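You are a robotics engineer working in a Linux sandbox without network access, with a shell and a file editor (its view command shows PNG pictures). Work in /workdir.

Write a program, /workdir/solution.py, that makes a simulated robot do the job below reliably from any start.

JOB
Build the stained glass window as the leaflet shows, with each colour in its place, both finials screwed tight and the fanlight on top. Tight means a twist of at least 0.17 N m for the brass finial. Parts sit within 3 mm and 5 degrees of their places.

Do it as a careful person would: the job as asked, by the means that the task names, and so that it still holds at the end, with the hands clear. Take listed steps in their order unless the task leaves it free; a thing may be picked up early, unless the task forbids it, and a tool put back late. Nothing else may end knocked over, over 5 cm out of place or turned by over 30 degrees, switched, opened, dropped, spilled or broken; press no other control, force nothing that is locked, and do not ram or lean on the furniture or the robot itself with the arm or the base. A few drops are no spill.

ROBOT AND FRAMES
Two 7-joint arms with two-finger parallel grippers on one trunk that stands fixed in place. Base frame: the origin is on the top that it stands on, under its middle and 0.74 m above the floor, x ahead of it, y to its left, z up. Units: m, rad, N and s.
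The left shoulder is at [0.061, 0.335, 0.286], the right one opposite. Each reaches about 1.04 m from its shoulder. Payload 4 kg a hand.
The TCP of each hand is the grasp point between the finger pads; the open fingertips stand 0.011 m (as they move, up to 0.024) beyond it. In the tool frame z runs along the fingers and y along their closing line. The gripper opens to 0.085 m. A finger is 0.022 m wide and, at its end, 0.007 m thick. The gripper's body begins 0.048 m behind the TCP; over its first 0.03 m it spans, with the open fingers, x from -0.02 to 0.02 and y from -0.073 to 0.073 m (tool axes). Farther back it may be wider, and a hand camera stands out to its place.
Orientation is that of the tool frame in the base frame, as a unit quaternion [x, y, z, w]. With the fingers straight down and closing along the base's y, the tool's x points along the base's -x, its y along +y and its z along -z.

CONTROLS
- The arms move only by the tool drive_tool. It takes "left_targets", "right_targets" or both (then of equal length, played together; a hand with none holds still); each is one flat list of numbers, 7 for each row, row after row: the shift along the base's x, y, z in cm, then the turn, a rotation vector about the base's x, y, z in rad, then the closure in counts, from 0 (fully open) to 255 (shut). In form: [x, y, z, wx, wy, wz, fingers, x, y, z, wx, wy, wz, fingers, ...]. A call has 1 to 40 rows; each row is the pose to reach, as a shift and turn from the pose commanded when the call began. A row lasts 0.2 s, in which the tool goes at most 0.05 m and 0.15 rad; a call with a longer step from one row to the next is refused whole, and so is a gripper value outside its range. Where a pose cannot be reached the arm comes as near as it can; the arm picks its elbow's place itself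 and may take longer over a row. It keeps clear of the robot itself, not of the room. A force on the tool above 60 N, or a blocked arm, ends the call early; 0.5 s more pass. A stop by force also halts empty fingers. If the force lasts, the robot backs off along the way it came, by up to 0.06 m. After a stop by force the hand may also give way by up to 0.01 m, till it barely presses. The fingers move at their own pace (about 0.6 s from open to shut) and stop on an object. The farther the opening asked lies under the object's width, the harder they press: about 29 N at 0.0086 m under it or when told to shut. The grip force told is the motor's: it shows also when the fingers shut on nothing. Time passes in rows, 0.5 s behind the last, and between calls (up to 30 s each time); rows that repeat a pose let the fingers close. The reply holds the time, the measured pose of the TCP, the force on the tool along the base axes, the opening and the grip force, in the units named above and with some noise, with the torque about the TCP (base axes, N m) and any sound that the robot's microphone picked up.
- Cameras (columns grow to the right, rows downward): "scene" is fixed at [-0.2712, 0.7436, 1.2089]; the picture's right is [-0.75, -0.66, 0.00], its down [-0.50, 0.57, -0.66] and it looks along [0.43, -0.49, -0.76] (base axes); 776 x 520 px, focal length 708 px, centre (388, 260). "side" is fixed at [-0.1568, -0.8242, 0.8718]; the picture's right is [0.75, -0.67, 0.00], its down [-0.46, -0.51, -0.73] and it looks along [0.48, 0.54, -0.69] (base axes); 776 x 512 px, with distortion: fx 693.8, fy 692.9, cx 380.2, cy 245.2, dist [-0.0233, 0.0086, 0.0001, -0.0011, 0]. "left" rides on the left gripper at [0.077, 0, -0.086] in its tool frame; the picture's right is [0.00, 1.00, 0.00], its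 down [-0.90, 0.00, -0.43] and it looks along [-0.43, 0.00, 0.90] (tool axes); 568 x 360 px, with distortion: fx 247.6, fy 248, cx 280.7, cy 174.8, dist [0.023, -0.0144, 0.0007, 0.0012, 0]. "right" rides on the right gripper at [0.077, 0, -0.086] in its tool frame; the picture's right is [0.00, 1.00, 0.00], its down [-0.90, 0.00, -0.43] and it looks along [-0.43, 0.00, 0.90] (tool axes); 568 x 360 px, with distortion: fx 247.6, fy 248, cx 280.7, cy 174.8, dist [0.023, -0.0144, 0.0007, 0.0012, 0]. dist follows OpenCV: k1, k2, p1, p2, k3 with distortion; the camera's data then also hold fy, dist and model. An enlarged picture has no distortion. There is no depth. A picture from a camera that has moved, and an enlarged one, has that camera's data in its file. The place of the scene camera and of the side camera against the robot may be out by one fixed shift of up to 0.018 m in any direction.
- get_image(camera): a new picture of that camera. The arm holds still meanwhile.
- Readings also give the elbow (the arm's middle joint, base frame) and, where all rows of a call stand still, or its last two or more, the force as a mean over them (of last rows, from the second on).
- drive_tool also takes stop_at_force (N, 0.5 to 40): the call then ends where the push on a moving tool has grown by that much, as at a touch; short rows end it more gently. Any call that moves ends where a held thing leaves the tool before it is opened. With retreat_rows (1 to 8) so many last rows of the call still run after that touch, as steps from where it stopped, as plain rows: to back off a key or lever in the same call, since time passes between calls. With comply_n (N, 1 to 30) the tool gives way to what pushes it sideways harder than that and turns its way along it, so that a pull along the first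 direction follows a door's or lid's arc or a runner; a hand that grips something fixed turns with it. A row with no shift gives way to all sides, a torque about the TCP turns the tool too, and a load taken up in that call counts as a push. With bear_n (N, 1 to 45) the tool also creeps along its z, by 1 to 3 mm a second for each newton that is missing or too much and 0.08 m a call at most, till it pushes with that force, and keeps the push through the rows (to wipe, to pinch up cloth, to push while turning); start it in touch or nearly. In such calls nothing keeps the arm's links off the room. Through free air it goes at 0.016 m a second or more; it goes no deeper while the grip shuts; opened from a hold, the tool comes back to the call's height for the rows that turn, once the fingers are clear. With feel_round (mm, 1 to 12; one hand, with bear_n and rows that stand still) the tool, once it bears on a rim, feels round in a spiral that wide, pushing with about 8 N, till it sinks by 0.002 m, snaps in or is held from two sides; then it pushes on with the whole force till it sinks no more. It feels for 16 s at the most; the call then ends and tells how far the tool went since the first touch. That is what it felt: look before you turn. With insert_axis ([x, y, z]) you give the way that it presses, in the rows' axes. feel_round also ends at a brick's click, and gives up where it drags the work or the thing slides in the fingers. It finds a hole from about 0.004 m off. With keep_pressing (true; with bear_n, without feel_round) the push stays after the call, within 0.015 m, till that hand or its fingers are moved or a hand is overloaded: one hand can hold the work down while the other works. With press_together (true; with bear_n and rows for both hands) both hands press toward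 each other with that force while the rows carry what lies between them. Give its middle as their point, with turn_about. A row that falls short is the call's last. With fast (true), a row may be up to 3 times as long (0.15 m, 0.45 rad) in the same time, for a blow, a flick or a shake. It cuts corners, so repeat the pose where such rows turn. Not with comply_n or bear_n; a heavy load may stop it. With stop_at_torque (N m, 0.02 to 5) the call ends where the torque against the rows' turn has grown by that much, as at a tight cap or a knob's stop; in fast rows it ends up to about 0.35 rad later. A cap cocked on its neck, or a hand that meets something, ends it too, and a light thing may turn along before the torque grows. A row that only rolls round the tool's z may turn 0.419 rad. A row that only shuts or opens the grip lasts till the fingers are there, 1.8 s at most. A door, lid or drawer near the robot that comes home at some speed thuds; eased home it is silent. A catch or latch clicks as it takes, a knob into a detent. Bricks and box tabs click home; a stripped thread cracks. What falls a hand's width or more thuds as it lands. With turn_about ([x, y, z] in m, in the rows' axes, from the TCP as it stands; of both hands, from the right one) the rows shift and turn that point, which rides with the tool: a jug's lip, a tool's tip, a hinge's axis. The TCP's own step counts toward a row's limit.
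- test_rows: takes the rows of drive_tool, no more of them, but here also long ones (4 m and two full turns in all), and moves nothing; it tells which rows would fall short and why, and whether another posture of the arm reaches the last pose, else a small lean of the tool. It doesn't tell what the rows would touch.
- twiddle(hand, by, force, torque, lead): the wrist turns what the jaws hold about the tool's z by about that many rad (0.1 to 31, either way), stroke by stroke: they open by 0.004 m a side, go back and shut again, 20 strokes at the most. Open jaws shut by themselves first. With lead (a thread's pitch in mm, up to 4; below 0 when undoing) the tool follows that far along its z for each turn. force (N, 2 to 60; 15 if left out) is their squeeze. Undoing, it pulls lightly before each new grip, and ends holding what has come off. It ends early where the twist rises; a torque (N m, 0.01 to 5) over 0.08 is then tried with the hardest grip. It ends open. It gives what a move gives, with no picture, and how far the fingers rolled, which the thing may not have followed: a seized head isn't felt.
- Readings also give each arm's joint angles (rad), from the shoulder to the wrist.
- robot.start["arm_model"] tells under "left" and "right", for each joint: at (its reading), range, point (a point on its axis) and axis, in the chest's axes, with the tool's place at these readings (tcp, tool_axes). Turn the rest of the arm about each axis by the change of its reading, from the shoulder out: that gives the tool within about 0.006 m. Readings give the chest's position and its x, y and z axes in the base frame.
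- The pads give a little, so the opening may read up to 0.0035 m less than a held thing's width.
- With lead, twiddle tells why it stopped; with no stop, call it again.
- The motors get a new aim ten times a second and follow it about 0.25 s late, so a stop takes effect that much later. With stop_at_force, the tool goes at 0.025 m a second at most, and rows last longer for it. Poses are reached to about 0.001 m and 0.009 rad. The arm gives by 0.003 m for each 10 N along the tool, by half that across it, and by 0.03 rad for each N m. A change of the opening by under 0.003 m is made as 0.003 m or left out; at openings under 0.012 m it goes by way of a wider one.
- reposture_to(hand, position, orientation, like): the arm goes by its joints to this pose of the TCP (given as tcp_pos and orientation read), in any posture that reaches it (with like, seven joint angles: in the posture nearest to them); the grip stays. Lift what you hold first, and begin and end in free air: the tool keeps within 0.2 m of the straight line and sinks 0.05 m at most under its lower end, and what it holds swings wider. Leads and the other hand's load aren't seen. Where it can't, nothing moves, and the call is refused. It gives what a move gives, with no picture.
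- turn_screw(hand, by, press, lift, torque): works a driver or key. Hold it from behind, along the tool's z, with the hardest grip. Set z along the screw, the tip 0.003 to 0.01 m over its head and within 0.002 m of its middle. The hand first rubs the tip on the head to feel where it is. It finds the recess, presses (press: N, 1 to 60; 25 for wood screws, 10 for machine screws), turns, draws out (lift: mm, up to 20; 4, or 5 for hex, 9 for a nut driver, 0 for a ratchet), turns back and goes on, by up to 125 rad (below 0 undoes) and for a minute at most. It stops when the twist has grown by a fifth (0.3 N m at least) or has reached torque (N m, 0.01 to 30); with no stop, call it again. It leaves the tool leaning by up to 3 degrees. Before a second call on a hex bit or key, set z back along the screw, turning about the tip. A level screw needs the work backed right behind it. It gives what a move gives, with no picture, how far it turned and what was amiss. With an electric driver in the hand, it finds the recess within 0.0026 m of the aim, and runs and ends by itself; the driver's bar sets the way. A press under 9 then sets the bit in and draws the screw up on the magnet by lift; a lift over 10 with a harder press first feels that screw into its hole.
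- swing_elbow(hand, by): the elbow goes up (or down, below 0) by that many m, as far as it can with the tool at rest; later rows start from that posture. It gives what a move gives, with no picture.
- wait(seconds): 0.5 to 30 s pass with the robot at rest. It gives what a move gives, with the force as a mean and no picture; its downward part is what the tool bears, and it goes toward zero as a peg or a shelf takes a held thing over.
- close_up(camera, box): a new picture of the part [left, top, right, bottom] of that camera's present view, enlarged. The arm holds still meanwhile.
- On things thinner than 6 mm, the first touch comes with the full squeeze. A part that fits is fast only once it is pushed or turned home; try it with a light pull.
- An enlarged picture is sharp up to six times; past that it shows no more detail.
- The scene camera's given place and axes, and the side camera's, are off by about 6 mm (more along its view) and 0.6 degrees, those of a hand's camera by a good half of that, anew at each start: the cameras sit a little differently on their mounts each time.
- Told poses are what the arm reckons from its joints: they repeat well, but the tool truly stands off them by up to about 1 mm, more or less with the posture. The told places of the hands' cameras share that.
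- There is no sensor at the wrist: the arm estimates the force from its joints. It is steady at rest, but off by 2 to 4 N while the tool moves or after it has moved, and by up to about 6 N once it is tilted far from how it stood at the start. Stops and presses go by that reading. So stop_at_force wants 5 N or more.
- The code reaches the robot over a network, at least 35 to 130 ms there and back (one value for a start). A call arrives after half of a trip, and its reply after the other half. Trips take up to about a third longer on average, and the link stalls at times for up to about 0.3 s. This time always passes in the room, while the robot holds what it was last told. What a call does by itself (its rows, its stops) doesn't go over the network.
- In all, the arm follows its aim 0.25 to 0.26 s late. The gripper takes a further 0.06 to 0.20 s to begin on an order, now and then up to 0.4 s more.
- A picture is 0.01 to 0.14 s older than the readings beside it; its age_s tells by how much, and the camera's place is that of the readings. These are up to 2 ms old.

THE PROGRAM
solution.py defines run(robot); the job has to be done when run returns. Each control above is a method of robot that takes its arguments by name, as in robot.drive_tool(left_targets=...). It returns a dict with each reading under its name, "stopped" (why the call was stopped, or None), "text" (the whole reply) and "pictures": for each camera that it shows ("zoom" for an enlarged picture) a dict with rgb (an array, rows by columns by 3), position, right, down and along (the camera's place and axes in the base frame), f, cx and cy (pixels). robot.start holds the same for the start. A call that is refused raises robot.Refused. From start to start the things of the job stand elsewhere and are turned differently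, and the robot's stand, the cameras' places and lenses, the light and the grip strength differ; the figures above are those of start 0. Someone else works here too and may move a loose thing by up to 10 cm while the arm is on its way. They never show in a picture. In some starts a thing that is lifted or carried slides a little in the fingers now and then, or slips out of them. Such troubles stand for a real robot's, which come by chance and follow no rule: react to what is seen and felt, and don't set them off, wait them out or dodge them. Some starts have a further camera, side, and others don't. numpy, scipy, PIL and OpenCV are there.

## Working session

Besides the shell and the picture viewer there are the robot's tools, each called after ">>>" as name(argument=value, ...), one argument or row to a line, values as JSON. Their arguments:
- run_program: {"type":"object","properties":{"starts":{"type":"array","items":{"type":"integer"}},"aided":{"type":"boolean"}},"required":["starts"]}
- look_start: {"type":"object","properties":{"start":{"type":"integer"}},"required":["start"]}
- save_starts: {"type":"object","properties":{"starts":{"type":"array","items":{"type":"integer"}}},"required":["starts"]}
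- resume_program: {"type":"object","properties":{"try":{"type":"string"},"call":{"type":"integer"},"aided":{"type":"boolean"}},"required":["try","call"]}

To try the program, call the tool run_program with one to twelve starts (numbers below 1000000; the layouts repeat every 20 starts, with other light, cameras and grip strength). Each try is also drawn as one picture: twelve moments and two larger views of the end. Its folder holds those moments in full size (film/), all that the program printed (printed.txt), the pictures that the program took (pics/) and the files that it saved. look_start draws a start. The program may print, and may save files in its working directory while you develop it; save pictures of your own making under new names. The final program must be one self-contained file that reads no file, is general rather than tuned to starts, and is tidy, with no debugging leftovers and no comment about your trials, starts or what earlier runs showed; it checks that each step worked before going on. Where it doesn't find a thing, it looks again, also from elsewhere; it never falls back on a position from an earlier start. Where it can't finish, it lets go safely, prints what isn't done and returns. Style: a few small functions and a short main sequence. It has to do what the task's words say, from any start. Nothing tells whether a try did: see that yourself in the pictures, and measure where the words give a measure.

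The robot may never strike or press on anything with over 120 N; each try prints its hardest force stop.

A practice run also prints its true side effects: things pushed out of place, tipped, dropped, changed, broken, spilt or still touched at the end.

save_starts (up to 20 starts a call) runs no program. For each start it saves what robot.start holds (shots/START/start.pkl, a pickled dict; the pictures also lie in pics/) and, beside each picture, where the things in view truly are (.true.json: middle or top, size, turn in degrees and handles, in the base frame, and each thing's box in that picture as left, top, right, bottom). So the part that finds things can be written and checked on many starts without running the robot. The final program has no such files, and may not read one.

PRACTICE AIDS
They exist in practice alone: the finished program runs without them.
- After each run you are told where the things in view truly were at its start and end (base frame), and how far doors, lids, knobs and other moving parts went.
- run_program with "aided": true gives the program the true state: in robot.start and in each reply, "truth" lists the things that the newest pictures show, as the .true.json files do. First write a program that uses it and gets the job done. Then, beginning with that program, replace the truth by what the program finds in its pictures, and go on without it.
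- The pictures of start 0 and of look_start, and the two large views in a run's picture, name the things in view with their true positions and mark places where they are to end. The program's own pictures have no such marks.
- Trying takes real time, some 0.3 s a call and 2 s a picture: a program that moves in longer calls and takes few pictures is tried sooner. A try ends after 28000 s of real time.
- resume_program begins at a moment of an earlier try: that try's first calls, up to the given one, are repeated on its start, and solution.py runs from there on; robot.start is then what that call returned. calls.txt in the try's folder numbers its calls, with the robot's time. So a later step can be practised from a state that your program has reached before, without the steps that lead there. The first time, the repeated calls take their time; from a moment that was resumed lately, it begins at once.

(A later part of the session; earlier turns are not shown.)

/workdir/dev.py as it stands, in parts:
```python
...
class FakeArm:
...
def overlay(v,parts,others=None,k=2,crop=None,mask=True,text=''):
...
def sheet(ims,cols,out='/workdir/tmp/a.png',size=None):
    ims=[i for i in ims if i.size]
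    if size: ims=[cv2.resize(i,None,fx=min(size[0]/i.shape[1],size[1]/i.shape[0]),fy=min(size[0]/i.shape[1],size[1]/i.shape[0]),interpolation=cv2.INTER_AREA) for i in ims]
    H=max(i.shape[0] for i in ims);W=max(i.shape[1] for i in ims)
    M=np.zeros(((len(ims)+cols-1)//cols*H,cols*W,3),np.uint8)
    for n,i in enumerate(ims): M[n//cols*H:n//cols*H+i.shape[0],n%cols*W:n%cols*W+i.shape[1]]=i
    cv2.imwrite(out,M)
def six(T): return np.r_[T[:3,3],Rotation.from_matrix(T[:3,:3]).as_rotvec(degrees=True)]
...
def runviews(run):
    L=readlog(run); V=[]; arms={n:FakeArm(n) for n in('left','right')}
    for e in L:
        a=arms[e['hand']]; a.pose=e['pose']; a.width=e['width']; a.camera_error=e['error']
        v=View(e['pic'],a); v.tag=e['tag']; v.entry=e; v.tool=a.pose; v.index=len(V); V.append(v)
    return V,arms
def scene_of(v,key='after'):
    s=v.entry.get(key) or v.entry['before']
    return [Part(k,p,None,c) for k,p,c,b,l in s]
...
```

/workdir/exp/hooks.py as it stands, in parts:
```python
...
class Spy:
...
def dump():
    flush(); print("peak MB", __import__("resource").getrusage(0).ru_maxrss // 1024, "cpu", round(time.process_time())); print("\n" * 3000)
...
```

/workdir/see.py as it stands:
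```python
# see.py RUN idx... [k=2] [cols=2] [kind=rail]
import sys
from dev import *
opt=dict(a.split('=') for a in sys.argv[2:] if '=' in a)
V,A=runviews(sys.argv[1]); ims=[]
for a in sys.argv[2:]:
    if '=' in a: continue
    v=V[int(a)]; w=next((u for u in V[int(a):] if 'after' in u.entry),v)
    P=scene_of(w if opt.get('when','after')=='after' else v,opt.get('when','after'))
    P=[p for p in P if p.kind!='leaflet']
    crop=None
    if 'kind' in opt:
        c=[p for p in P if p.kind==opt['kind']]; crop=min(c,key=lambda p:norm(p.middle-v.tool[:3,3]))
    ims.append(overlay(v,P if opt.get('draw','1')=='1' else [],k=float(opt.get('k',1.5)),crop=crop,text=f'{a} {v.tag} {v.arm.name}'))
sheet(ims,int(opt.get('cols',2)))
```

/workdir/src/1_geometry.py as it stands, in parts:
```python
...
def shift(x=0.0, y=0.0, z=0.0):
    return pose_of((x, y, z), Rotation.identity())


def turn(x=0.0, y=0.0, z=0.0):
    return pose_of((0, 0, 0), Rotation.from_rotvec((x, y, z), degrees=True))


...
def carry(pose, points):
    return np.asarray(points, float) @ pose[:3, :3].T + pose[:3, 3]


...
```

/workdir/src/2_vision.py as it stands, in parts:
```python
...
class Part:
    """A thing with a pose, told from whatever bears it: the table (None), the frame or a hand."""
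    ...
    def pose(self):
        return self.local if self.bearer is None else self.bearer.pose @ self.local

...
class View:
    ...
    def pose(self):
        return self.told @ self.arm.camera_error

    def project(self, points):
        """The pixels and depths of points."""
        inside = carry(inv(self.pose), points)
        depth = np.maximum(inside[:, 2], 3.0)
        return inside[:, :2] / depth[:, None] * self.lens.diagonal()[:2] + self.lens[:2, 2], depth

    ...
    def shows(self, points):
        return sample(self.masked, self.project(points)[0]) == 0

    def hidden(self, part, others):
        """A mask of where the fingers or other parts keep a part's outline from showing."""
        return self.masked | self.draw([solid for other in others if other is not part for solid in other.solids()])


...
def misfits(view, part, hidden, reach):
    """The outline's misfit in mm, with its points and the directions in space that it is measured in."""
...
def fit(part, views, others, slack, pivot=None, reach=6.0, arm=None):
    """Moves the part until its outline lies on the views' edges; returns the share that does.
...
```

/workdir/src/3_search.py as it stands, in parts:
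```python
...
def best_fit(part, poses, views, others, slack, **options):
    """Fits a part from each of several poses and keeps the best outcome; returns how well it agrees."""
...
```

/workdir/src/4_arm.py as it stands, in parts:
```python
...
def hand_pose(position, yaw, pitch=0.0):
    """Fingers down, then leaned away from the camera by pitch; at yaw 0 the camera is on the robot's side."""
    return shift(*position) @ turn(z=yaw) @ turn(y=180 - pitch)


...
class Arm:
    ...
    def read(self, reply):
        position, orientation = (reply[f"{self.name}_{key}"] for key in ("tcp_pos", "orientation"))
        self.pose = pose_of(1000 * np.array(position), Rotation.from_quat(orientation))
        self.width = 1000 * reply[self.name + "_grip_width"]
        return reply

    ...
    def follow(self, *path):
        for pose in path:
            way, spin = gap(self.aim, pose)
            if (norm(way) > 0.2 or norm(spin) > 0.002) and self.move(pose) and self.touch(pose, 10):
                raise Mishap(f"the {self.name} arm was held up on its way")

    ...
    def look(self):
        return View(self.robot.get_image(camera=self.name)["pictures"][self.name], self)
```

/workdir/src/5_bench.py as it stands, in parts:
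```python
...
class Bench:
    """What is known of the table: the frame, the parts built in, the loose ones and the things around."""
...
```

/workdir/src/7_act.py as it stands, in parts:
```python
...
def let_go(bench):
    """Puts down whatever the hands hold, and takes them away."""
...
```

```bash
cd /workdir && f() { W=165 ./pr 018_start$1 | awk "/$2/{f=1} f" | grep -v "drive_tool stopped in row\|unreachable\|twiddle  \|frame q" | head -$3; echo; }; f 2 "place fanlight" 14; f 4 "place rail" 34; f 8 "place rail" 36; f 11 "place finial" 50
```

```text
#497 t=954 ==== place fanlight [  0.  194.3]
#508 t=962 inspected fanlight q 0.92 moved [-0.2  0.4 -0.7] turned 0 0 up [0. 0. 1.]  pics 88 90
#509 t=962 pick left fanlight [495. 310.  53.] build approach [-0.  0. -1.] cam [ 0. -1. -0.] goal [392.  29. 194.]
#515 t=971 picked w=6.1
#520 t=976    held q 0.94 moved [-0.04  0.72 -7.4   0.11 -0.04 -0.05] 
#523 t=980    in [-0.28 -0.11 -3.94]
#528 t=984    NOT FILLED q 0.12 
the fanlight does not sit in its place
#592 t=1058 survey: frame [392.53  28.94  -2.75] leaflet [ 527.89 -413.      1.21] 0 loose of 1 pic 110
#592 t=1058 ==== place fanlight [  0.  194.3]
no fanlight is found within reach
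#654 t=1136 survey: frame [392.67  29.13  -2.59] leaflet [ 527.89 -413.      1.21] 0 loose of 1 pic 128
#654 t=1136 ==== place fanlight [  0.  194.3]
no fanlight is found within reach

#183 t=257 ==== place rail [  0. 182.]
#194 t=265 inspected rail q 0.96 moved [-3.3  0.2  2.1] turned 7 7 up [-0.01 -0.14  0.99]  pics 43 45
#195 t=265 pick left rail [378. 431.  28.] build approach [ 0.01 -0.   -1.  ] cam [ 1.   -0.    0.01] goal [392.  25. 182.]
#201 t=272 picked w=24.0
#205 t=277    held q 0.91 moved [ 1.6  -0.06  1.2  -0.   -0.    0.01] 
#228 t=301    NOT IN [-0.07  0.81 54.13]
#231 t=302    held q 0.92 moved [ 0.03 -0.    1.5  -0.   -0.    0.  ] 
#254 t=325    NOT IN [-0.24  0.14 54.51]
#257 t=326    held q 0.94 moved [ 0.75 -0.02  2.39 -0.   -0.    0.  ] 
#280 t=348    NOT IN [-0.6   0.01 54.31]
the rail does not go in
#282 t=349 set down rail [519.92  85.07   0.42  -0.08  -0.08   1.31]
#350 t=424 survey: frame [391.15  22.46   1.15] leaflet [ 527.93 -404.83    1.09] 4 loose of 4 pic 66
#350 t=424      fanlight [497. 310.  51.] up [ 0.01 -0.    1.  ] 0.89 
#350 t=424      finial [268.  24.  13.] up [-0.76 -0.64 -0.15] 0.89 
#350 t=424      finial [319. 349.  20.] up [-0.2   0.97 -0.11] 0.79 
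#350 t=424      rail [518.  82.  17.] up [-0.08 -0.03  1.  ] 0.74 
#350 t=424 ==== place rail [  0. 182.]
#361 t=439 inspected rail q 0.78 moved [ 1.1 -6.2 -2.1] turned 5 5 up [-0.16 -0.02  0.99]  pics 67 69
#362 t=439 pick left rail [519.  76.  15.] build approach [-0.    0.02 -1.  ] cam [ 0.02 -1.   -0.02] goal [391.  22. 182.]
#368 t=446 picked w=24.0
#372 t=450    held q 0.91 moved [ 1.33 -0.    2.39 -0.   -0.    0.01] 
#395 t=473    NOT IN [-0.74  0.09 53.85]
#398 t=474    held q 0.93 moved [ 0.77  0.    2.34 -0.   -0.    0.  ] 
#421 t=498    NOT IN [ 0.53  0.56 54.17]
#424 t=499    held q 0.9 moved [-0.18  0.    0.67 -0.   -0.   -0.  ] 
#447 t=521    NOT IN [-0.44 -0.06 53.64]
the rail does not go in
#449 t=522 set down rail [519.93  84.72   1.22   0.32  -0.32   1.63]
#517 t=599 survey: frame [391.26  22.58   1.23] leaflet [ 527.93 -404.83    1.09] 4 loose of 4 pic 90
#517 t=599      fanlight [497. 309.  51.] up [ 0. -0.  1.] 0.89 
#517 t=599      finial [268.  24.  13.] up [-0.76 -0.64 -0.08] 0.89 
#517 t=599      finial [319. 349.  20.] up [-0.25  0.95 -0.17] 0.79 
#517 t=599      rail [519.  92.  15.] up [ 0.18 -0.03  0.98] 0.74 

#184 t=251 ==== place rail [  0. 182.]
#195 t=260 inspected rail q 0.95 moved [-0.3 -1.6 -0.9] turned 7 173 up [ 0.   -0.14  0.99]  pics 43 45
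#196 t=260 pick left rail [379. 429.  28.] build approach [-0.  0. -1.] cam [ 1. -0. -0.] goal [392.  27. 182.]
#202 t=268 picked w=23.9
#206 t=273    held q 0.86 moved [-0.16 -0.11  1.16 -0.    0.    0.  ] 
#212 t=282    in [0.23 1.06 1.37]
#217 t=285    filled q 0.83 
#217 t=285 ==== place finial [-125.   194.3]
#228 t=293 inspected finial q 1.09 moved [ 0.5 -0.8  1.9] turned 3 15 up [-0.   -0.01  1.  ]  pics 48 50
#239 t=299 inspected finial q 1.07 moved [-0.   0.   0.1] turned 0 0 up [-0.   -0.01  1.  ]  pics 48 53
#240 t=299 pick left finial [289. 275.  28.] build approach [ 0.    0.01 -1.  ] cam [-0.09 -1.   -0.01] goal [ 390. -100.  194.]
#245 t=306 picked w=24.9
#248 t=309    held q 0.84 moved [-0.02  0.31 -0.98  0.55  0.03 -0.  ] 
#251 t=314    in [-0.57 -0.74  6.46]
#254 t=496     twiddle the twist at the wrist rose to the torque asked for ['time: 495.9', '[0.3894, -0.0981, 0.2261]']
#254 t=496    screwed True
#259 t=500    filled q 0.73 
#259 t=500 ==== place finial [125.  194.3]
#272 t=513 inspected finial q 1.05 moved [4.  0.8 1.9] turned 9 176 up [-0.09  1.    0.01]  pics 56 58
#285 t=513 pick left finial [263. 359.  21.] set down approach [ 0.08 -0.81 -0.58] cam [ 0.06 -0.58  0.81] goal [523. 156.  -0.]
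#293 t=524 picked w=23.9
#293 t=524 set down finial [522.69 156.1   -0.41   0.     0.    90.  ]
#300 t=535     drive_tool  ['left hand out of reach, approached as far as the arm can: row 1 (row 1: joint 1, 6 at its end (1 is at the shoulder); short by 0.008 m a
#301 t=536     drive_tool  ['left hand out of reach, approached as far as the arm can: row 1 (row 1: joint 1, 6 at its end (1 is at the shoulder); short by 0.018 m a
the left arm was held up on its way
#303 t=538     drive_tool  ['left hand out of reach, approached as far as the arm can: row 2 (row 2: joint 1, 6 at its end (1 is at the shoulder); short by 0.025 m a
#365 t=615 survey: frame [390.23  26.75  -0.86] leaflet [ 529.34 -412.26   -0.92] 2 loose of 2 pic 76
#365 t=615      fanlight [494. 311.  52.] up [ 0.01 -0.    1.  ] 0.91 
#365 t=615      finial [521. 157.  19.] up [0.02 0.11 0.99] 0.88 
#365 t=615 ==== place finial [125.  194.3]
#376 t=627 inspected finial q 0.98 moved [0.3 0.2 1.2] turned 5 5 up [0.02 0.03 1.  ]  pics 77 79
#377 t=627 pick left finial [522. 157.  20.] build approach [-0.   -0.03 -1.  ] cam [-0.09 -1.    0.03] goal [392. 152. 194.]
#383 t=635 picked w=24.3
#387 t=639    held q 0.78 moved [-0.05  0.82 -1.08  1.8   0.   -0.  ] 
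#390 t=642    in [-0.08 -0.28  6.18]
#393 t=822     twiddle the twist at the wrist rose to the torque asked for ['time: 821.5', '[0.3932, 0.153, 0.2267]']

#238 t=325 ==== place finial [-125.   194.3]
#249 t=336 inspected finial q 0.79 moved [0.9 1.  2.6] turned 98 134 up [-0.06  0.06  1.  ]  pics 48 50
#260 t=346 inspected finial q 0.72 moved [ 0.3 -0.5 -1. ] turned 7 16 up [ 0.04 -0.01  1.  ]  pics 48 53
#271 t=354 inspected finial q 0.91 moved [-0.4 -1.3 -1.5] turned 86 153 up [-0.45 -0.89  0.07]  pics 48 56
#272 t=354 pick left finial [243.  65.  13.] set down approach [ 0.31  0.56 -0.76] cam [0.37 0.67 0.64] goal [517.  83.  -0.]
the left arm has no clear way
#337 t=427 survey: frame [386.38  20.14   0.59] leaflet [ 522.21 -414.51    0.1 ] 3 loose of 3 pic 74
#337 t=427      fanlight [494. 311.  51.] up [0.01 0.   1.  ] 0.91 
#337 t=427      finial [242.  66.  13.] up [-0.48 -0.87 -0.09] 0.74 
#337 t=427      finial [200. 341.  13.] up [-0.98  0.11 -0.18] 0.67 
#337 t=427 ==== place finial [-125.   194.3]
#348 t=445 inspected finial q 0.76 moved [0.9 0.5 1.5] turned 91 126 up [ 0.05 -0.11  0.99]  pics 75 77
#360 t=457 inspected finial q 0.86 moved [ 0.  -1.  -1.6] turned 80 129 up [-0.44 -0.89  0.1 ]  pics 75 80
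#374 t=475 inspected finial q 0.71 moved [0.2 1.  1.9] turned 89 168 up [0.08 0.05 1.  ]  pics 75 83
#375 t=475 pick left finial [244.  67.  15.] build approach [ 0.01 -0.02 -1.  ] cam [ 0.26 -0.97  0.03] goal [ 388. -105.  194.]
#383 t=503 picked w=25.9
#386 t=505    held q 0.33 moved [-0.04  0.23  0.78  0.11 -0.02  0.  ] 
#389 t=509    in [0.21 0.33 7.97]
#390 t=531     twiddle the grip shut on nothing ['time: 530.9', '[0.3882, -0.1046, 0.2282]']
#391 t=569     twiddle it turns too hard, or the strokes slip, at about 0.13 N m ['time: 569.0', '[0.3885, -0.1052, 0.2271]']
#393 t=672     twiddle it turns too hard, or the strokes slip, at about 0.08 N m ['time: 672.2', '[0.3899, -0.1051, 0.231]']
#394 t=675     twiddle the jaws are shut, and hold nothing ['time: 674.6', '[0.3899, -0.1051, 0.231]']
#395 t=677     twiddle the jaws are shut, and hold nothing ['time: 676.8', '[0.3899, -0.1051, 0.231]']
#396 t=679     twiddle the jaws are shut, and hold nothing ['time: 678.9', '[0.3899, -0.1051, 0.231]']
#397 t=681     twiddle the jaws are shut, and hold nothing ['time: 681.1', '[0.3899, -0.1051, 0.231]']
#397 t=681    screwed False
#402 t=685    NOT FILLED q 0.0 
the finial does not sit in its place
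#466 t=761 survey: frame [387.34  20.02   0.63] leaflet [ 522.21 -414.51    0.1 ] 3 loose of 3 pic 103
#466 t=761      fanlight [495. 310.  52.] up [ 0.01 -0.    1.  ] 0.91 
#466 t=761      finial [200. 343.  12.] up [-0.98  0.14 -0.16] 0.67 
#466 t=761      finial [ 274. -261.   13.] up [-0.69 -0.71 -0.1 ] 0.7 
#466 t=761 ==== place finial [-125.   194.3]
#477 t=779 inspected finial q 0.98 moved [-0.1 -0.1 -0.7] turned 4 4 up [-0.65 -0.76 -0.06]  pics 104 106
#478 t=783     drive_tool  ['left hand out of reach, approached as far as the arm can: row 7 (row 7: joint 6 at its end (1 is at the shoulder); short by 0.028 m and 
#490 t=802 inspected finial q 0.97 moved [-0.1  0.2  0.4] turned 0 0 up [-0.65 -0.76 -0.06]  pics 104 109
#491 t=802 pick right finial [ 274. -261.   13.] set down approach [-0.17 -0.21 -0.96] cam [-0.6  -0.75  0.27] goal [518. -39.  12.]
#499 t=813 picked w=25.3
#499 t=813 set down finial [518.   -38.54  12.09  90.     0.     0.  ]
#506 t=825 ==== place finial [-125.   194.3]
#523 t=842 inspected finial q 0.35 moved [3.2 3.5 0.7] turned 132 132 up [ 0.74  0.67 -0.04]  pics 110 112
the finial is not where it was
#587 t=917 survey: frame [386.99  20.02   0.74] leaflet [ 522.21 -414.51    0.1 ] 3 loose of 3 pic 130
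#587 t=917      fanlight [495. 311.  51.] up [0.01 0.   1.  ] 0.91 
#587 t=917      finial [200. 342.  13.] up [-0.97  0.14 -0.19] 0.67 
#587 t=917      finial [541. -61.  12.] up [ 0.01 -0.98 -0.18] 0.83 
#587 t=917 ==== place finial [-125.   194.3]
#598 t=935 inspected finial q 0.98 moved [ 0.2 -1.  -0.3] turned 14 2 up [-0.03 -1.    0.07]  pics 131 133
#599 t=938     drive_tool  ['left hand out of reach, approached as far as the arm can: row 6 (row 6: joint 6 at its end (1 is at the shoulder); short by 0.024 m and 
#611 t=957 inspected finial q 0.96 moved [-0.   0.2  0.6] turned 3 0 up [-0.03 -1.    0.01]  pics 131 136
```

```bash
cd /workdir && ./py see.py 018_start2 88 89 91 92 k=1.4 cols=2 && cp tmp/a.png tmp/b.png && ./py see.py 018_start4 43 44 45 67 68 69 k=1.1 cols=3 && echo ok
```

```text
ok
```

View /workdir/tmp/b.png

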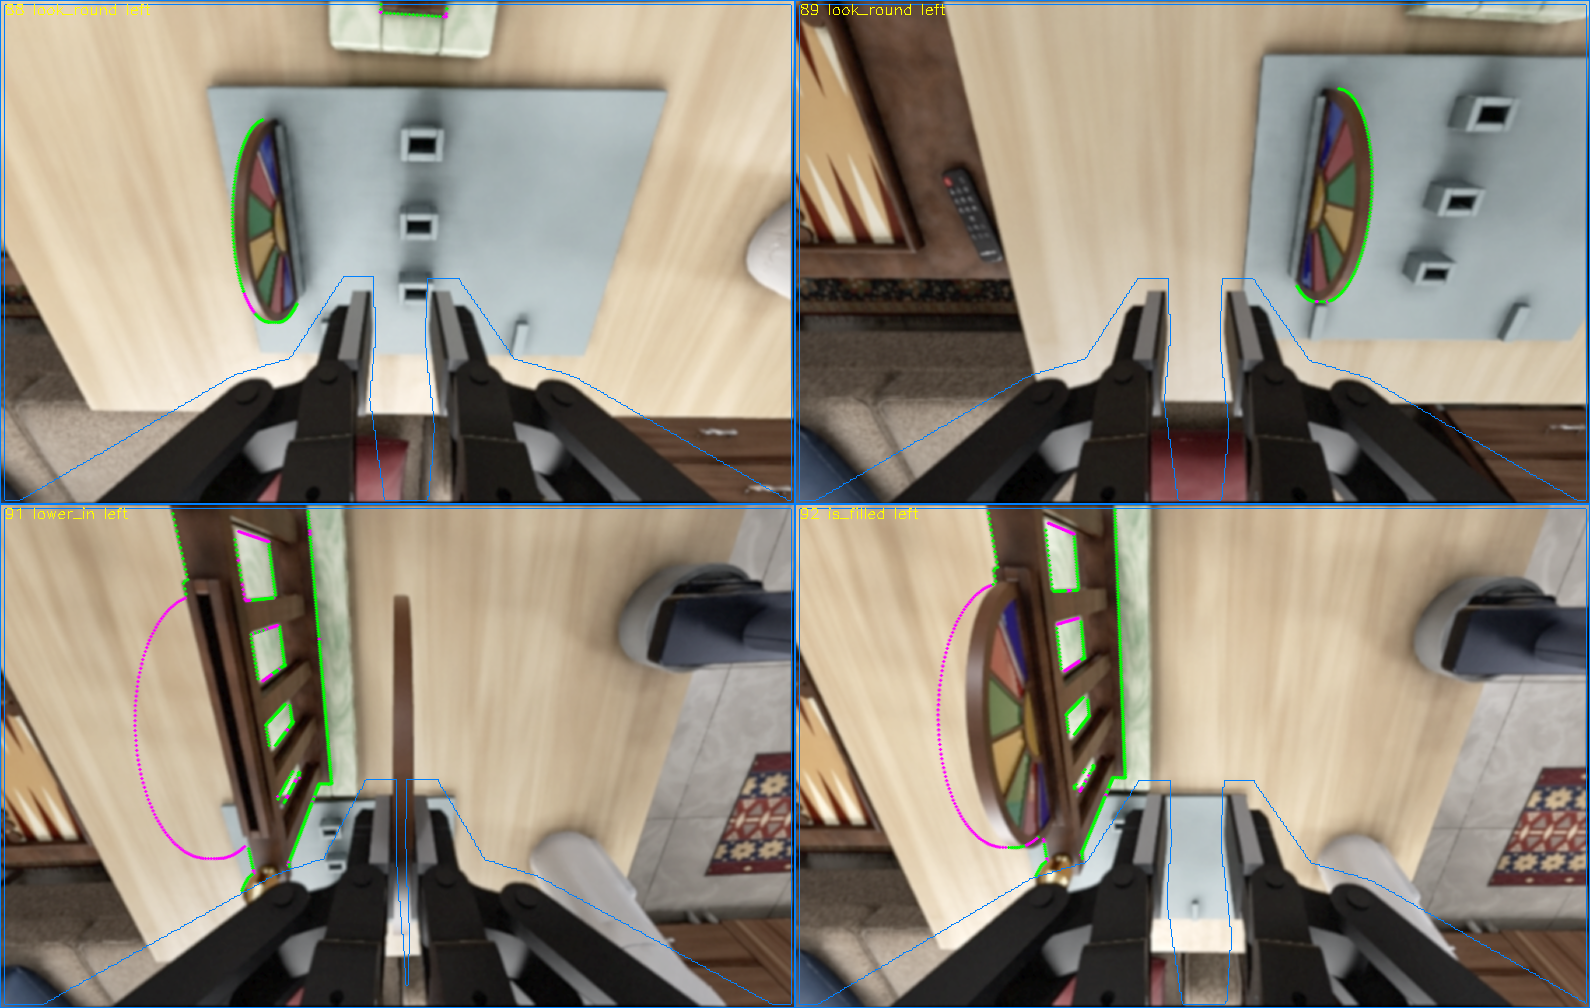

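View /workdir/tmp/a.png

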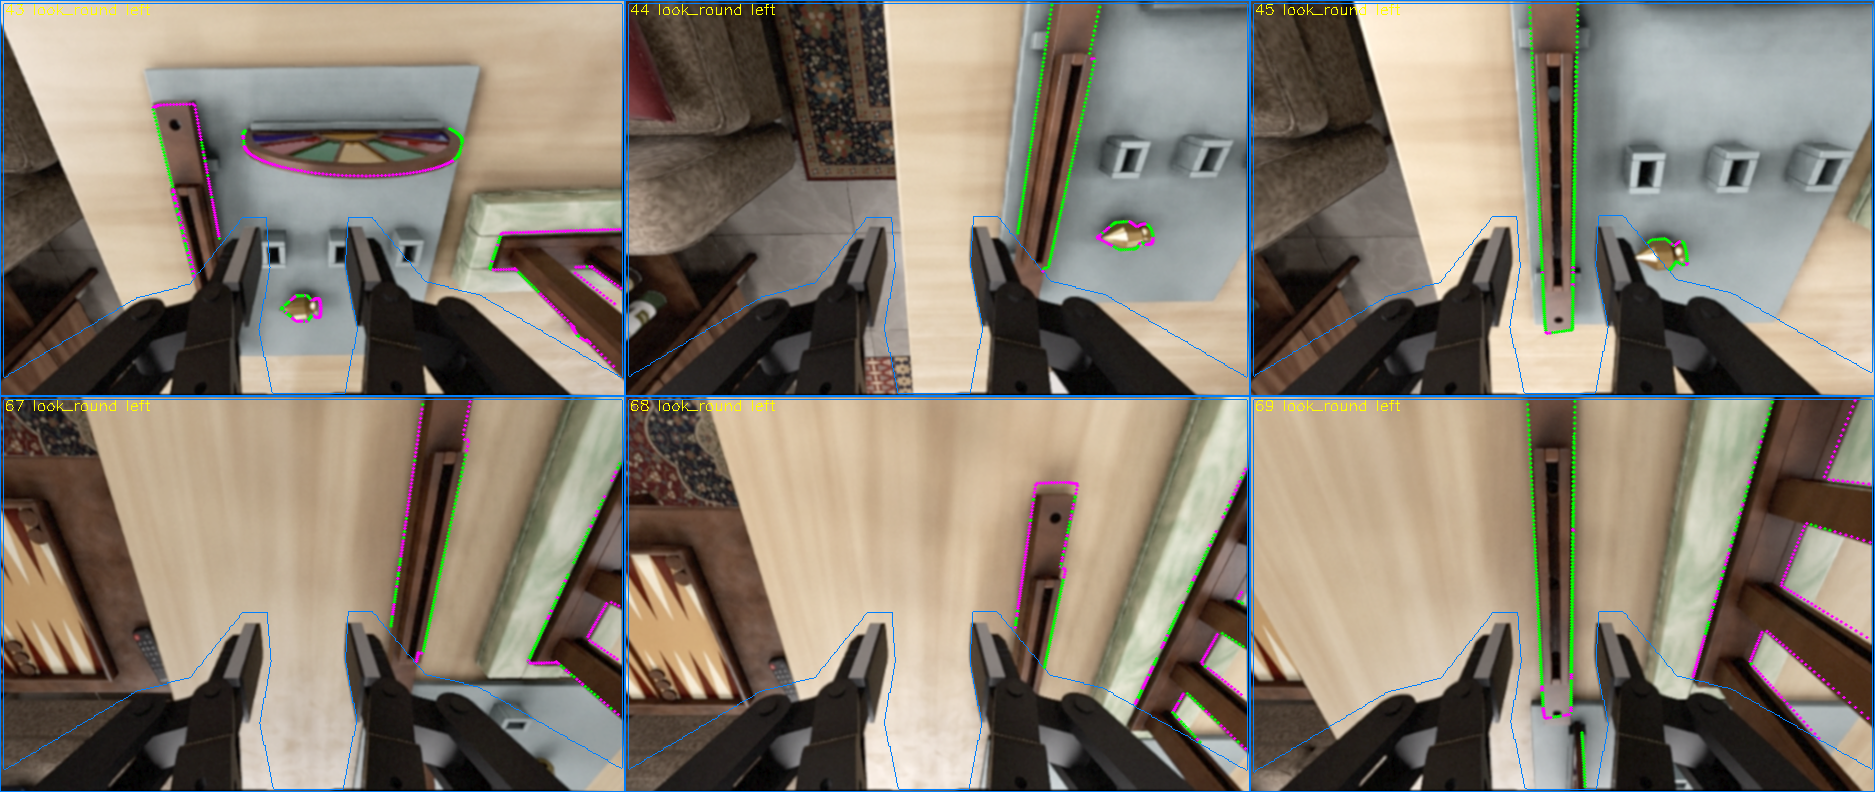

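```bash
cd /workdir && cat > tmp/t20.py <<'EOF'
import sys
from dev import *
V,A=runviews('018_start4')
print([k for k in V[0].entry['pic'] if k!='rgb'])
for i in [28,29,30,31,43,44,45,46,67,68,69]:
    v=V[i]; rel=inv(v.tool)@v.told
    if i==28: base=rel
    P=scene_of(v,'before'); fr=P[0]
    # fit this view's own error against frame + static parts
    arm=FakeArm('x'); arm.camera_error=v.entry['error']; old=v.arm; v.arm=arm
    e0=arm.camera_error.copy()
    f=Part('frame',fr.pose); n=len(misfits(v,f,v.hidden(f,[p for p in P[1:]]),2)[0])
    q=fit(f,[v],P[1:],(2,2,2,.01,.01,.01),reach=4)
    print(i,v.tag,'age',round(v.entry['pic'].get('age_s',0),2),'drift',six(inv(base)@rel),'frame shift',(f.pose[:3,3]-fr.pose[:3,3]),'n',n,'q',round(q,2),'tool',six(v.tool).round())
    v.arm=old
EOF
./py tmp/t20.py; grep -n "get_image\|drive_tool" runs/018_start4/calls.txt | sed -n '1,2p' | cut -c1-300
```

```text
['position', 'right', 'down', 'along', 'f', 'cx', 'cy', 'fy', 'dist', 'model', 'age_s']
28 look_round age 0.05 drift [-0.  0. -0.  0. -0. -0.] frame shift [1.49 0.   0.11] n 114 q 0.8 tool [ 302.  249.  266.  127. -127.   -0.]
29 look_round age 0.03 drift [-0.52 -0.3  -0.23  0.02  0.12 -0.01] frame shift [ 0.52 -0.33 -0.81] n 117 q 0.82 tool [ 481.  251.  266.  127. -127.    0.]
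30 look_round age 0.04 drift [-0.52 -0.47  0.14  0.02  0.13  0.  ] frame shift [ 0.69 -0.08  0.08] n 71 q 0.73 tool [ 392.  250.  242.  127. -127.    0.]
31 lower_in age 0.02 drift [-0.66 -0.46  0.14 -0.07  0.09  0.02] frame shift [ 2.04 -0.01 -3.57] n 325 q 0.81 tool [ 292.  -39.  224.  128. -126.    0.]
43 look_round age 0.03 drift [-0.85 -0.98 -0.43  0.06  0.22  0.04] frame shift [-1.58  0.21  0.75] n 124 q 0.74 tool [467. 341. 135. 180.  -1.  -1.]
44 look_round age 0.05 drift [-0.94 -0.93 -0.39 -0.06  0.17 -0.01] frame shift [0. 0. 0.] n 0 q 0.0 tool [382. 520. 136. 180.  -1.  -1.]
45 look_round age 0.05 drift [-0.99 -0.45 -0.39  0.03  0.21  0.21] frame shift [0. 0. 0.] n 0 q 0.0 tool [ 381.  430.  111. -180.    1.    1.]
46 lower_in age 0.02 drift [-0.42 -0.06 -0.27  0.05  0.12  0.07] frame shift [-0.78 -0.77  1.66] n 224 q 0.88 tool [ 291.   23.  262. -128.  126.    0.]
67 look_round age 0.05 drift [-0.26 -0.16 -0.46  0.01 -0.12  0.29] frame shift [-0.12  1.38  0.72] n 120 q 0.67 tool [ 608.   79.  126. -127.  125.    3.]
68 look_round age 0.04 drift [-0.84 -0.2  -0.37  0.04  0.17 -0.02] frame shift [0.13 1.04 0.99] n 116 q 0.44 tool [ 609.   -5.  124. -127.  126.    2.]
69 look_round age 0.02 drift [-1.16 -0.39 -0.09  0.    0.12  0.08] frame shift [ 2.98 -1.25  5.2 ] n 142 q 0.68 tool [ 518.   80.  102. -127.  125.    2.]
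1:1 0.8 s drive_tool
2:2 1.7 s drive_tool
```

```bash
cd /workdir && cat > exp/settle.py <<'EOF'
def run(robot):
    try:
        b = Bench(Spy(robot)); let_go(b); arm = b.arms[0]
        for p, yaw in (((380,100,330),90),((467,341,240),180),((467,341,135+60),180),((382,520,136+60),180),((381,430,111+60),180),((300,250,300),90),((480,250,300),90),((392,250,270),90)):
            goal = hand_pose(p, yaw); arm.follow(goal); first = arm.pose
            vs = [arm.look(), arm.look()]
            arm.read(robot.wait(seconds=1.0)); vs.append(arm.look())
            g = [np.float32(v.rgb[20:190, 180:390, 1]) for v in vs]
            w = cv2.createHanningWindow(g[0].shape[::-1], cv2.CV_32F)
            pt = carry(vs[2].pose, [(0, -0.28 * 300, 300)])
            print(p, yaw, "end of move", six(inv(goal) @ first), "later", six(inv(goal) @ arm.pose))
            for k in (0, 1):
                print("     view", k, "cam vs settled", six(inv(vs[2].pose) @ vs[k].pose), "image shift", np.array(cv2.phaseCorrelate(g[2].copy(), g[k].copy(), w)[0]), "told", vs[k].project(pt)[0][0] - vs[2].project(pt)[0][0])
    except Exception: traceback.print_exc(file=__import__("sys").stdout)
    finally: dump()
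LIMIT = 5
EOF
./mk settle
```

```text
(no output)
```

>>> run_program(
  starts=[4],
)

```text
start 4: the program ran to its end; ended at 54 s after 48 calls; force stops 0; side effects: none; picture: runs/019_start4/film.png
truly, at the start (base frame, m): orosi window frame middle [0.391, 0.025, 0.103], turned -89.0 degrees; grooved bar middle [0.39, 0.37, 0.102], turned -90.0 degrees; grooved bar middle [0.39, 0.31, 0.102], turned -90.0 degrees; grooved bar middle [0.39, 0.25, 0.102], turned -90.0 degrees; red pane middle [0.405, -0.42, 0.033], turned -90.0 degrees; blue pane middle [0.405, -0.5, 0.033], turned -90.0 degrees; blue pane middle [0.48, -0.5, 0.033], turned -90.0 degrees; red pane middle [0.48, -0.34, 0.033], turned -90.0 degrees; yellow pane middle [0.33, -0.34, 0.033], turned -90.0 degrees; green pane middle [0.255, -0.42, 0.033], turned -90.0 degrees; green pane middle [0.33, -0.42, 0.033], turned -90.0 degrees; yellow pane middle [0.48, -0.42, 0.033], turned -90.0 degrees; blue pane middle [0.405, -0.34, 0.033], turned -90.0 degrees; red pane middle [0.255, -0.34, 0.033], turned -90.0 degrees; red pane middle [0.33, -0.5, 0.033], turned -90.0 degrees; blue pane middle [0.254, -0.5, 0.033], turned -90.0 degrees
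truly, at the end (base frame, m): orosi window frame middle [0.391, 0.025, 0.103], turned -89.0 degrees; grooved bar middle [0.386, 0.358, 0.102], turned -89.0 degrees; grooved bar middle [0.387, 0.302, 0.102], turned -89.0 degrees; grooved bar middle [0.388, 0.242, 0.102], turned -89.0 degrees; red pane middle [0.405, -0.42, 0.033], turned -90.0 degrees; blue pane middle [0.405, -0.5, 0.033], turned -90.0 degrees; blue pane middle [0.48, -0.5, 0.033], turned -90.0 degrees; red pane middle [0.48, -0.34, 0.033], turned -90.0 degrees; yellow pane middle [0.33, -0.34, 0.033], turned -90.0 degrees; green pane middle [0.255, -0.42, 0.033], turned -90.0 degrees; green pane middle [0.33, -0.42, 0.033], turned -90.0 degrees; yellow pane middle [0.48, -0.42, 0.033], turned -90.0 degrees; blue pane middle [0.405, -0.34, 0.033], turned -90.0 degrees; red pane middle [0.255, -0.34, 0.033], turned -90.0 degrees; red pane middle [0.33, -0.5, 0.033], turned -90.0 degrees; blue pane middle [0.254, -0.5, 0.033], turned -90.0 degrees
```

```bash
cd /workdir && ./pr 019
```

```text
--- /workdir/runs/019_start4
(380, 100, 330) 90 end of move [-1.3   0.2   0.4   0.24 -0.08 -0.16] later [-1.3   0.2   0.4   0.24 -0.08 -0.16]
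     view 0 cam vs settled [ 0.   -0.04  0.09  0.01 -0.01  0.01] image shift [-0.01 -0.02] told [0.01 0.05]
     view 1 cam vs settled [ 0.    0.    0.    0.01 -0.    0.01] image shift [ 0.   -0.03] told [0.01 0.02]
(467, 341, 240) 180 end of move [-0.3   0.7   0.   -0.11 -0.23  0.11] later [-0.2   0.5  -0.1  -0.11 -0.23  0.11]
     view 0 cam vs settled [ 0.1   0.09  0.04  0.01 -0.02  0.01] image shift [-0.08 -0.06] told [ 0.01 -0.06]
     view 1 cam vs settled [ 0.1   0.09  0.04  0.01 -0.02  0.01] image shift [-0.08 -0.06] told [-0.   -0.05]
(467, 341, 195) 180 end of move [ 0.1  -0.3  -0.1  -0.11 -0.23  0.11] later [ 0.1  -0.1  -0.1  -0.11 -0.23  0.11]
     view 0 cam vs settled [-0.2   0.04 -0.09  0.01  0.   -0.02] image shift [0.13 0.06] told [0.17 0.04]
     view 1 cam vs settled [-0.1   0.04 -0.09  0.01  0.01 -0.02] image shift [0.18 0.01] told [0.07 0.02]
(382, 520, 196) 180 end of move [-0.2  -0.4  -0.1  -0.23 -0.11  0.11] later [ 0.1  -0.1  -0.3  -0.11 -0.23  0.11]
     view 0 cam vs settled [-0.2   0.5   0.35  0.07  0.15  0.07] image shift [-0.51  0.52] told [-0.55 -0.17]
     view 1 cam vs settled [-0.1   0.27  0.13  0.03  0.08 -0.  ] image shift [-0.19  0.  ] told [-0.25 -0.1 ]
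(381, 430, 171) 180 end of move [-0.3   0.1   0.2   0.11 -0.23  0.11] later [-0.3  -0.2   0.1  -0.11 -0.23  0.11]
     view 0 cam vs settled [ 0.6   0.04 -0.09  0.   -0.17 -0.03] image shift [ 0.05 -0.02] told [ 0.28 -0.  ]
     view 1 cam vs settled [ 0.5   0.09 -0.18  0.01 -0.13 -0.  ] image shift [ 0.03 -0.07] told [0.15 0.03]
(300, 250, 300) 90 end of move [ 0.7   0.2  -0.8   0.    0.    0.16] later [-0.3   0.5  -0.2  -0.08  0.08 -0.  ]
     view 0 cam vs settled [ 0.4  -0.82 -0.61 -0.09 -0.15  0.14] image shift [0.35 0.19] told [0.13 0.41]
     view 1 cam vs settled [ 0.4  -0.54 -0.26 -0.07 -0.1   0.11] image shift [ 0.07 -0.06] told [-0.05  0.17]
(480, 250, 300) 90 end of move [ 0.2  -0.8   0.6  -0.24  0.24 -0.  ] later [ 0.   -0.3   0.4  -0.08  0.24 -0.  ]
     view 0 cam vs settled [-0.5  -0.13  0.05 -0.01  0.06  0.04] image shift [-0.07  0.06] told [0.09 0.06]
     view 1 cam vs settled [-0.3  -0.04  0.09 -0.01  0.05  0.03] image shift [-0.01  0.07] told [ 0.02 -0.02]
(392, 250, 270) 90 end of move [-0.6   0.1  -0.1   0.08  0.08 -0.  ] later [-0.6  -0.4  -0.2  -0.08  0.08 -0.  ]
     view 0 cam vs settled [ 0.6   0.22 -0.   -0.05 -0.13 -0.07] image shift [ 0.09 -0.3 ] told [ 0.16 -0.42]
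     view 1 cam vs settled [ 0.4   0.31  0.04 -0.04 -0.09 -0.06] image shift [ 0.1  -0.25] told [ 0.12 -0.45]
peak MB 111 cpu 1
```

```bash
cd /workdir && cat > tmp/t21.py <<'EOF'
import sys
from dev import *
V,A=runviews('018_start2')
P=scene_of(V[110],'after'); fr=P[0]
for name,vs in (('filled',[V[92]]),('survey',V[93:111]),('survey2',V[111:129])):
    f=Part('fanlight',shift(z=194.3),fr)
    vs=[v for v in vs if v.shows([f.middle]).all()]
    q=best_fit(f,[fr.pose@shift(z=194.3)@turn(y=a) for a in (-6,-3,0,3,6)],vs,P,(0.3,3,3 if len(vs)>1 else .1,.3,5,.3),pivot=(0,0,0))
    print(name,len(vs),round(q,2),six(f.local))
ims=[overlay(v,[f],P+[f],k=4,crop=f) for v in vs]
sheet(ims,4,size=(420,420))
EOF
./py tmp/t21.py; ls runs/018_start2/film | tail -5
```

```text
filled 1 0.71 [  0.12  -0.47 194.35  -0.07  -7.58   0.4 ]
survey 6 0.76 [ -0.17  -1.23 196.08  -0.04  -7.82   0.76]
survey2 6 0.85 [  0.25   0.18 195.67  -0.01  -8.06   0.33]
07_341s.png
08_476s.png
09_662s.png
10_1002s.png
11_1136s.png
```

View /workdir/tmp/a.png

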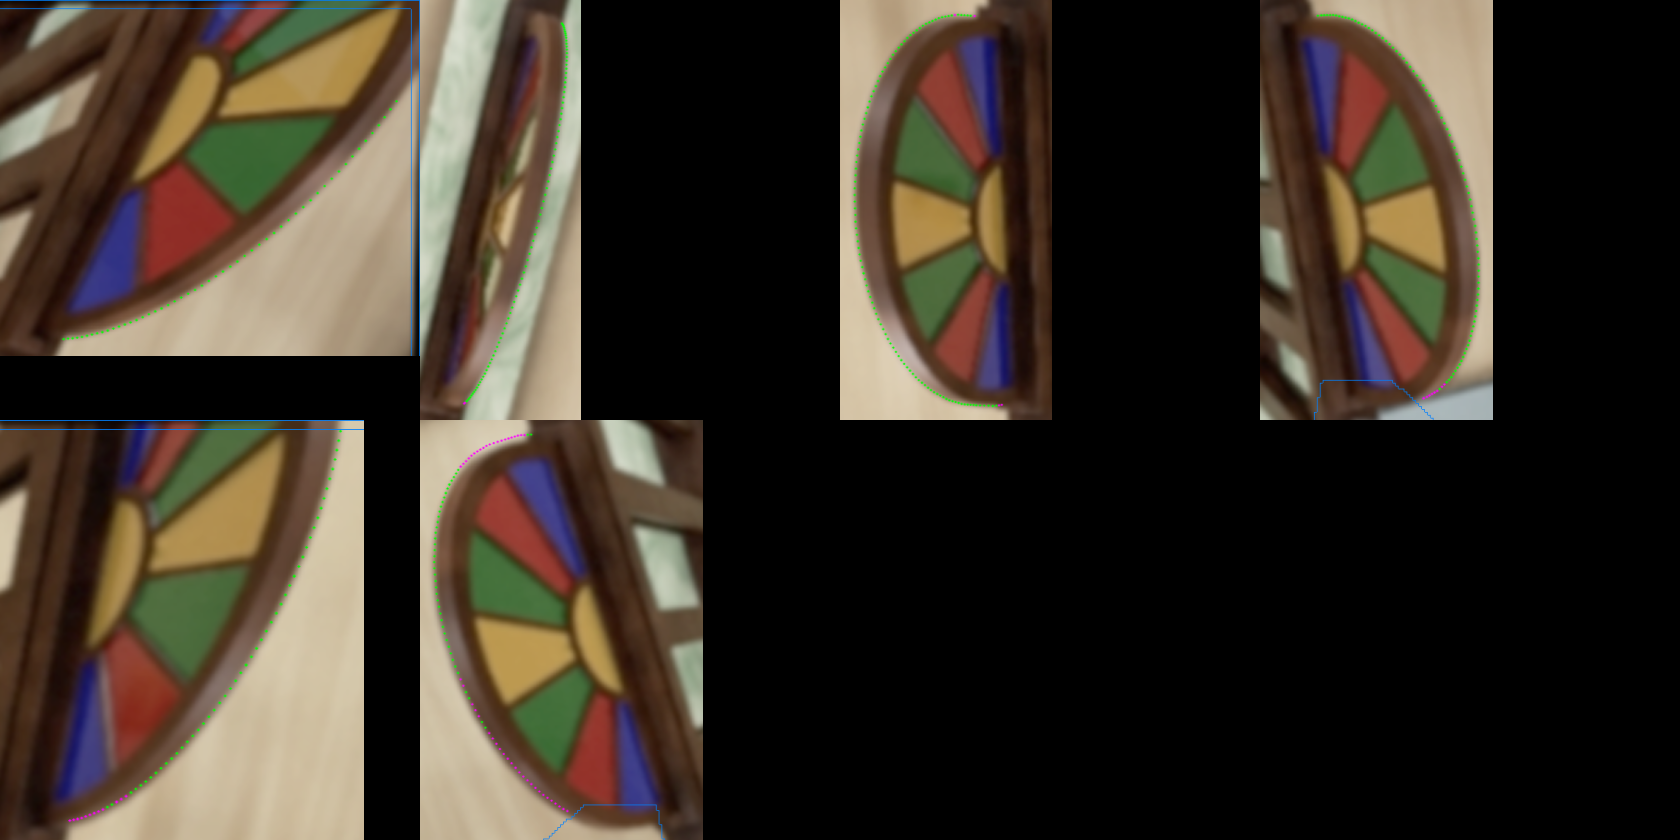

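```bash
cd /workdir && W=230 ./pr 018_start11 | grep -A6 "^#272" | cut -c1-200; ./py see.py 018_start1 43 44 45 49 50 51 k=1.1 cols=3 && cp tmp/a.png tmp/b.png && ./py see.py 018_start11 48 49 50 81 82 83 k=6 cols=6 kind=finial && echo ok
```

```text
#272 t=354 pick left finial [243.  65.  13.] set down approach [ 0.31  0.56 -0.76] cam [0.37 0.67 0.64] goal [517.  83.  -0.]
the left arm has no clear way
#337 t=427 survey: frame [386.38  20.14   0.59] leaflet [ 522.21 -414.51    0.1 ] 3 loose of 3 pic 74
#337 t=427      fanlight [494. 311.  51.] up [0.01 0.   1.  ] 0.91 
#337 t=427      finial [242.  66.  13.] up [-0.48 -0.87 -0.09] 0.74 
#337 t=427      finial [200. 341.  13.] up [-0.98  0.11 -0.18] 0.67 
#337 t=427 ==== place finial [-125.   194.3]
ok
```

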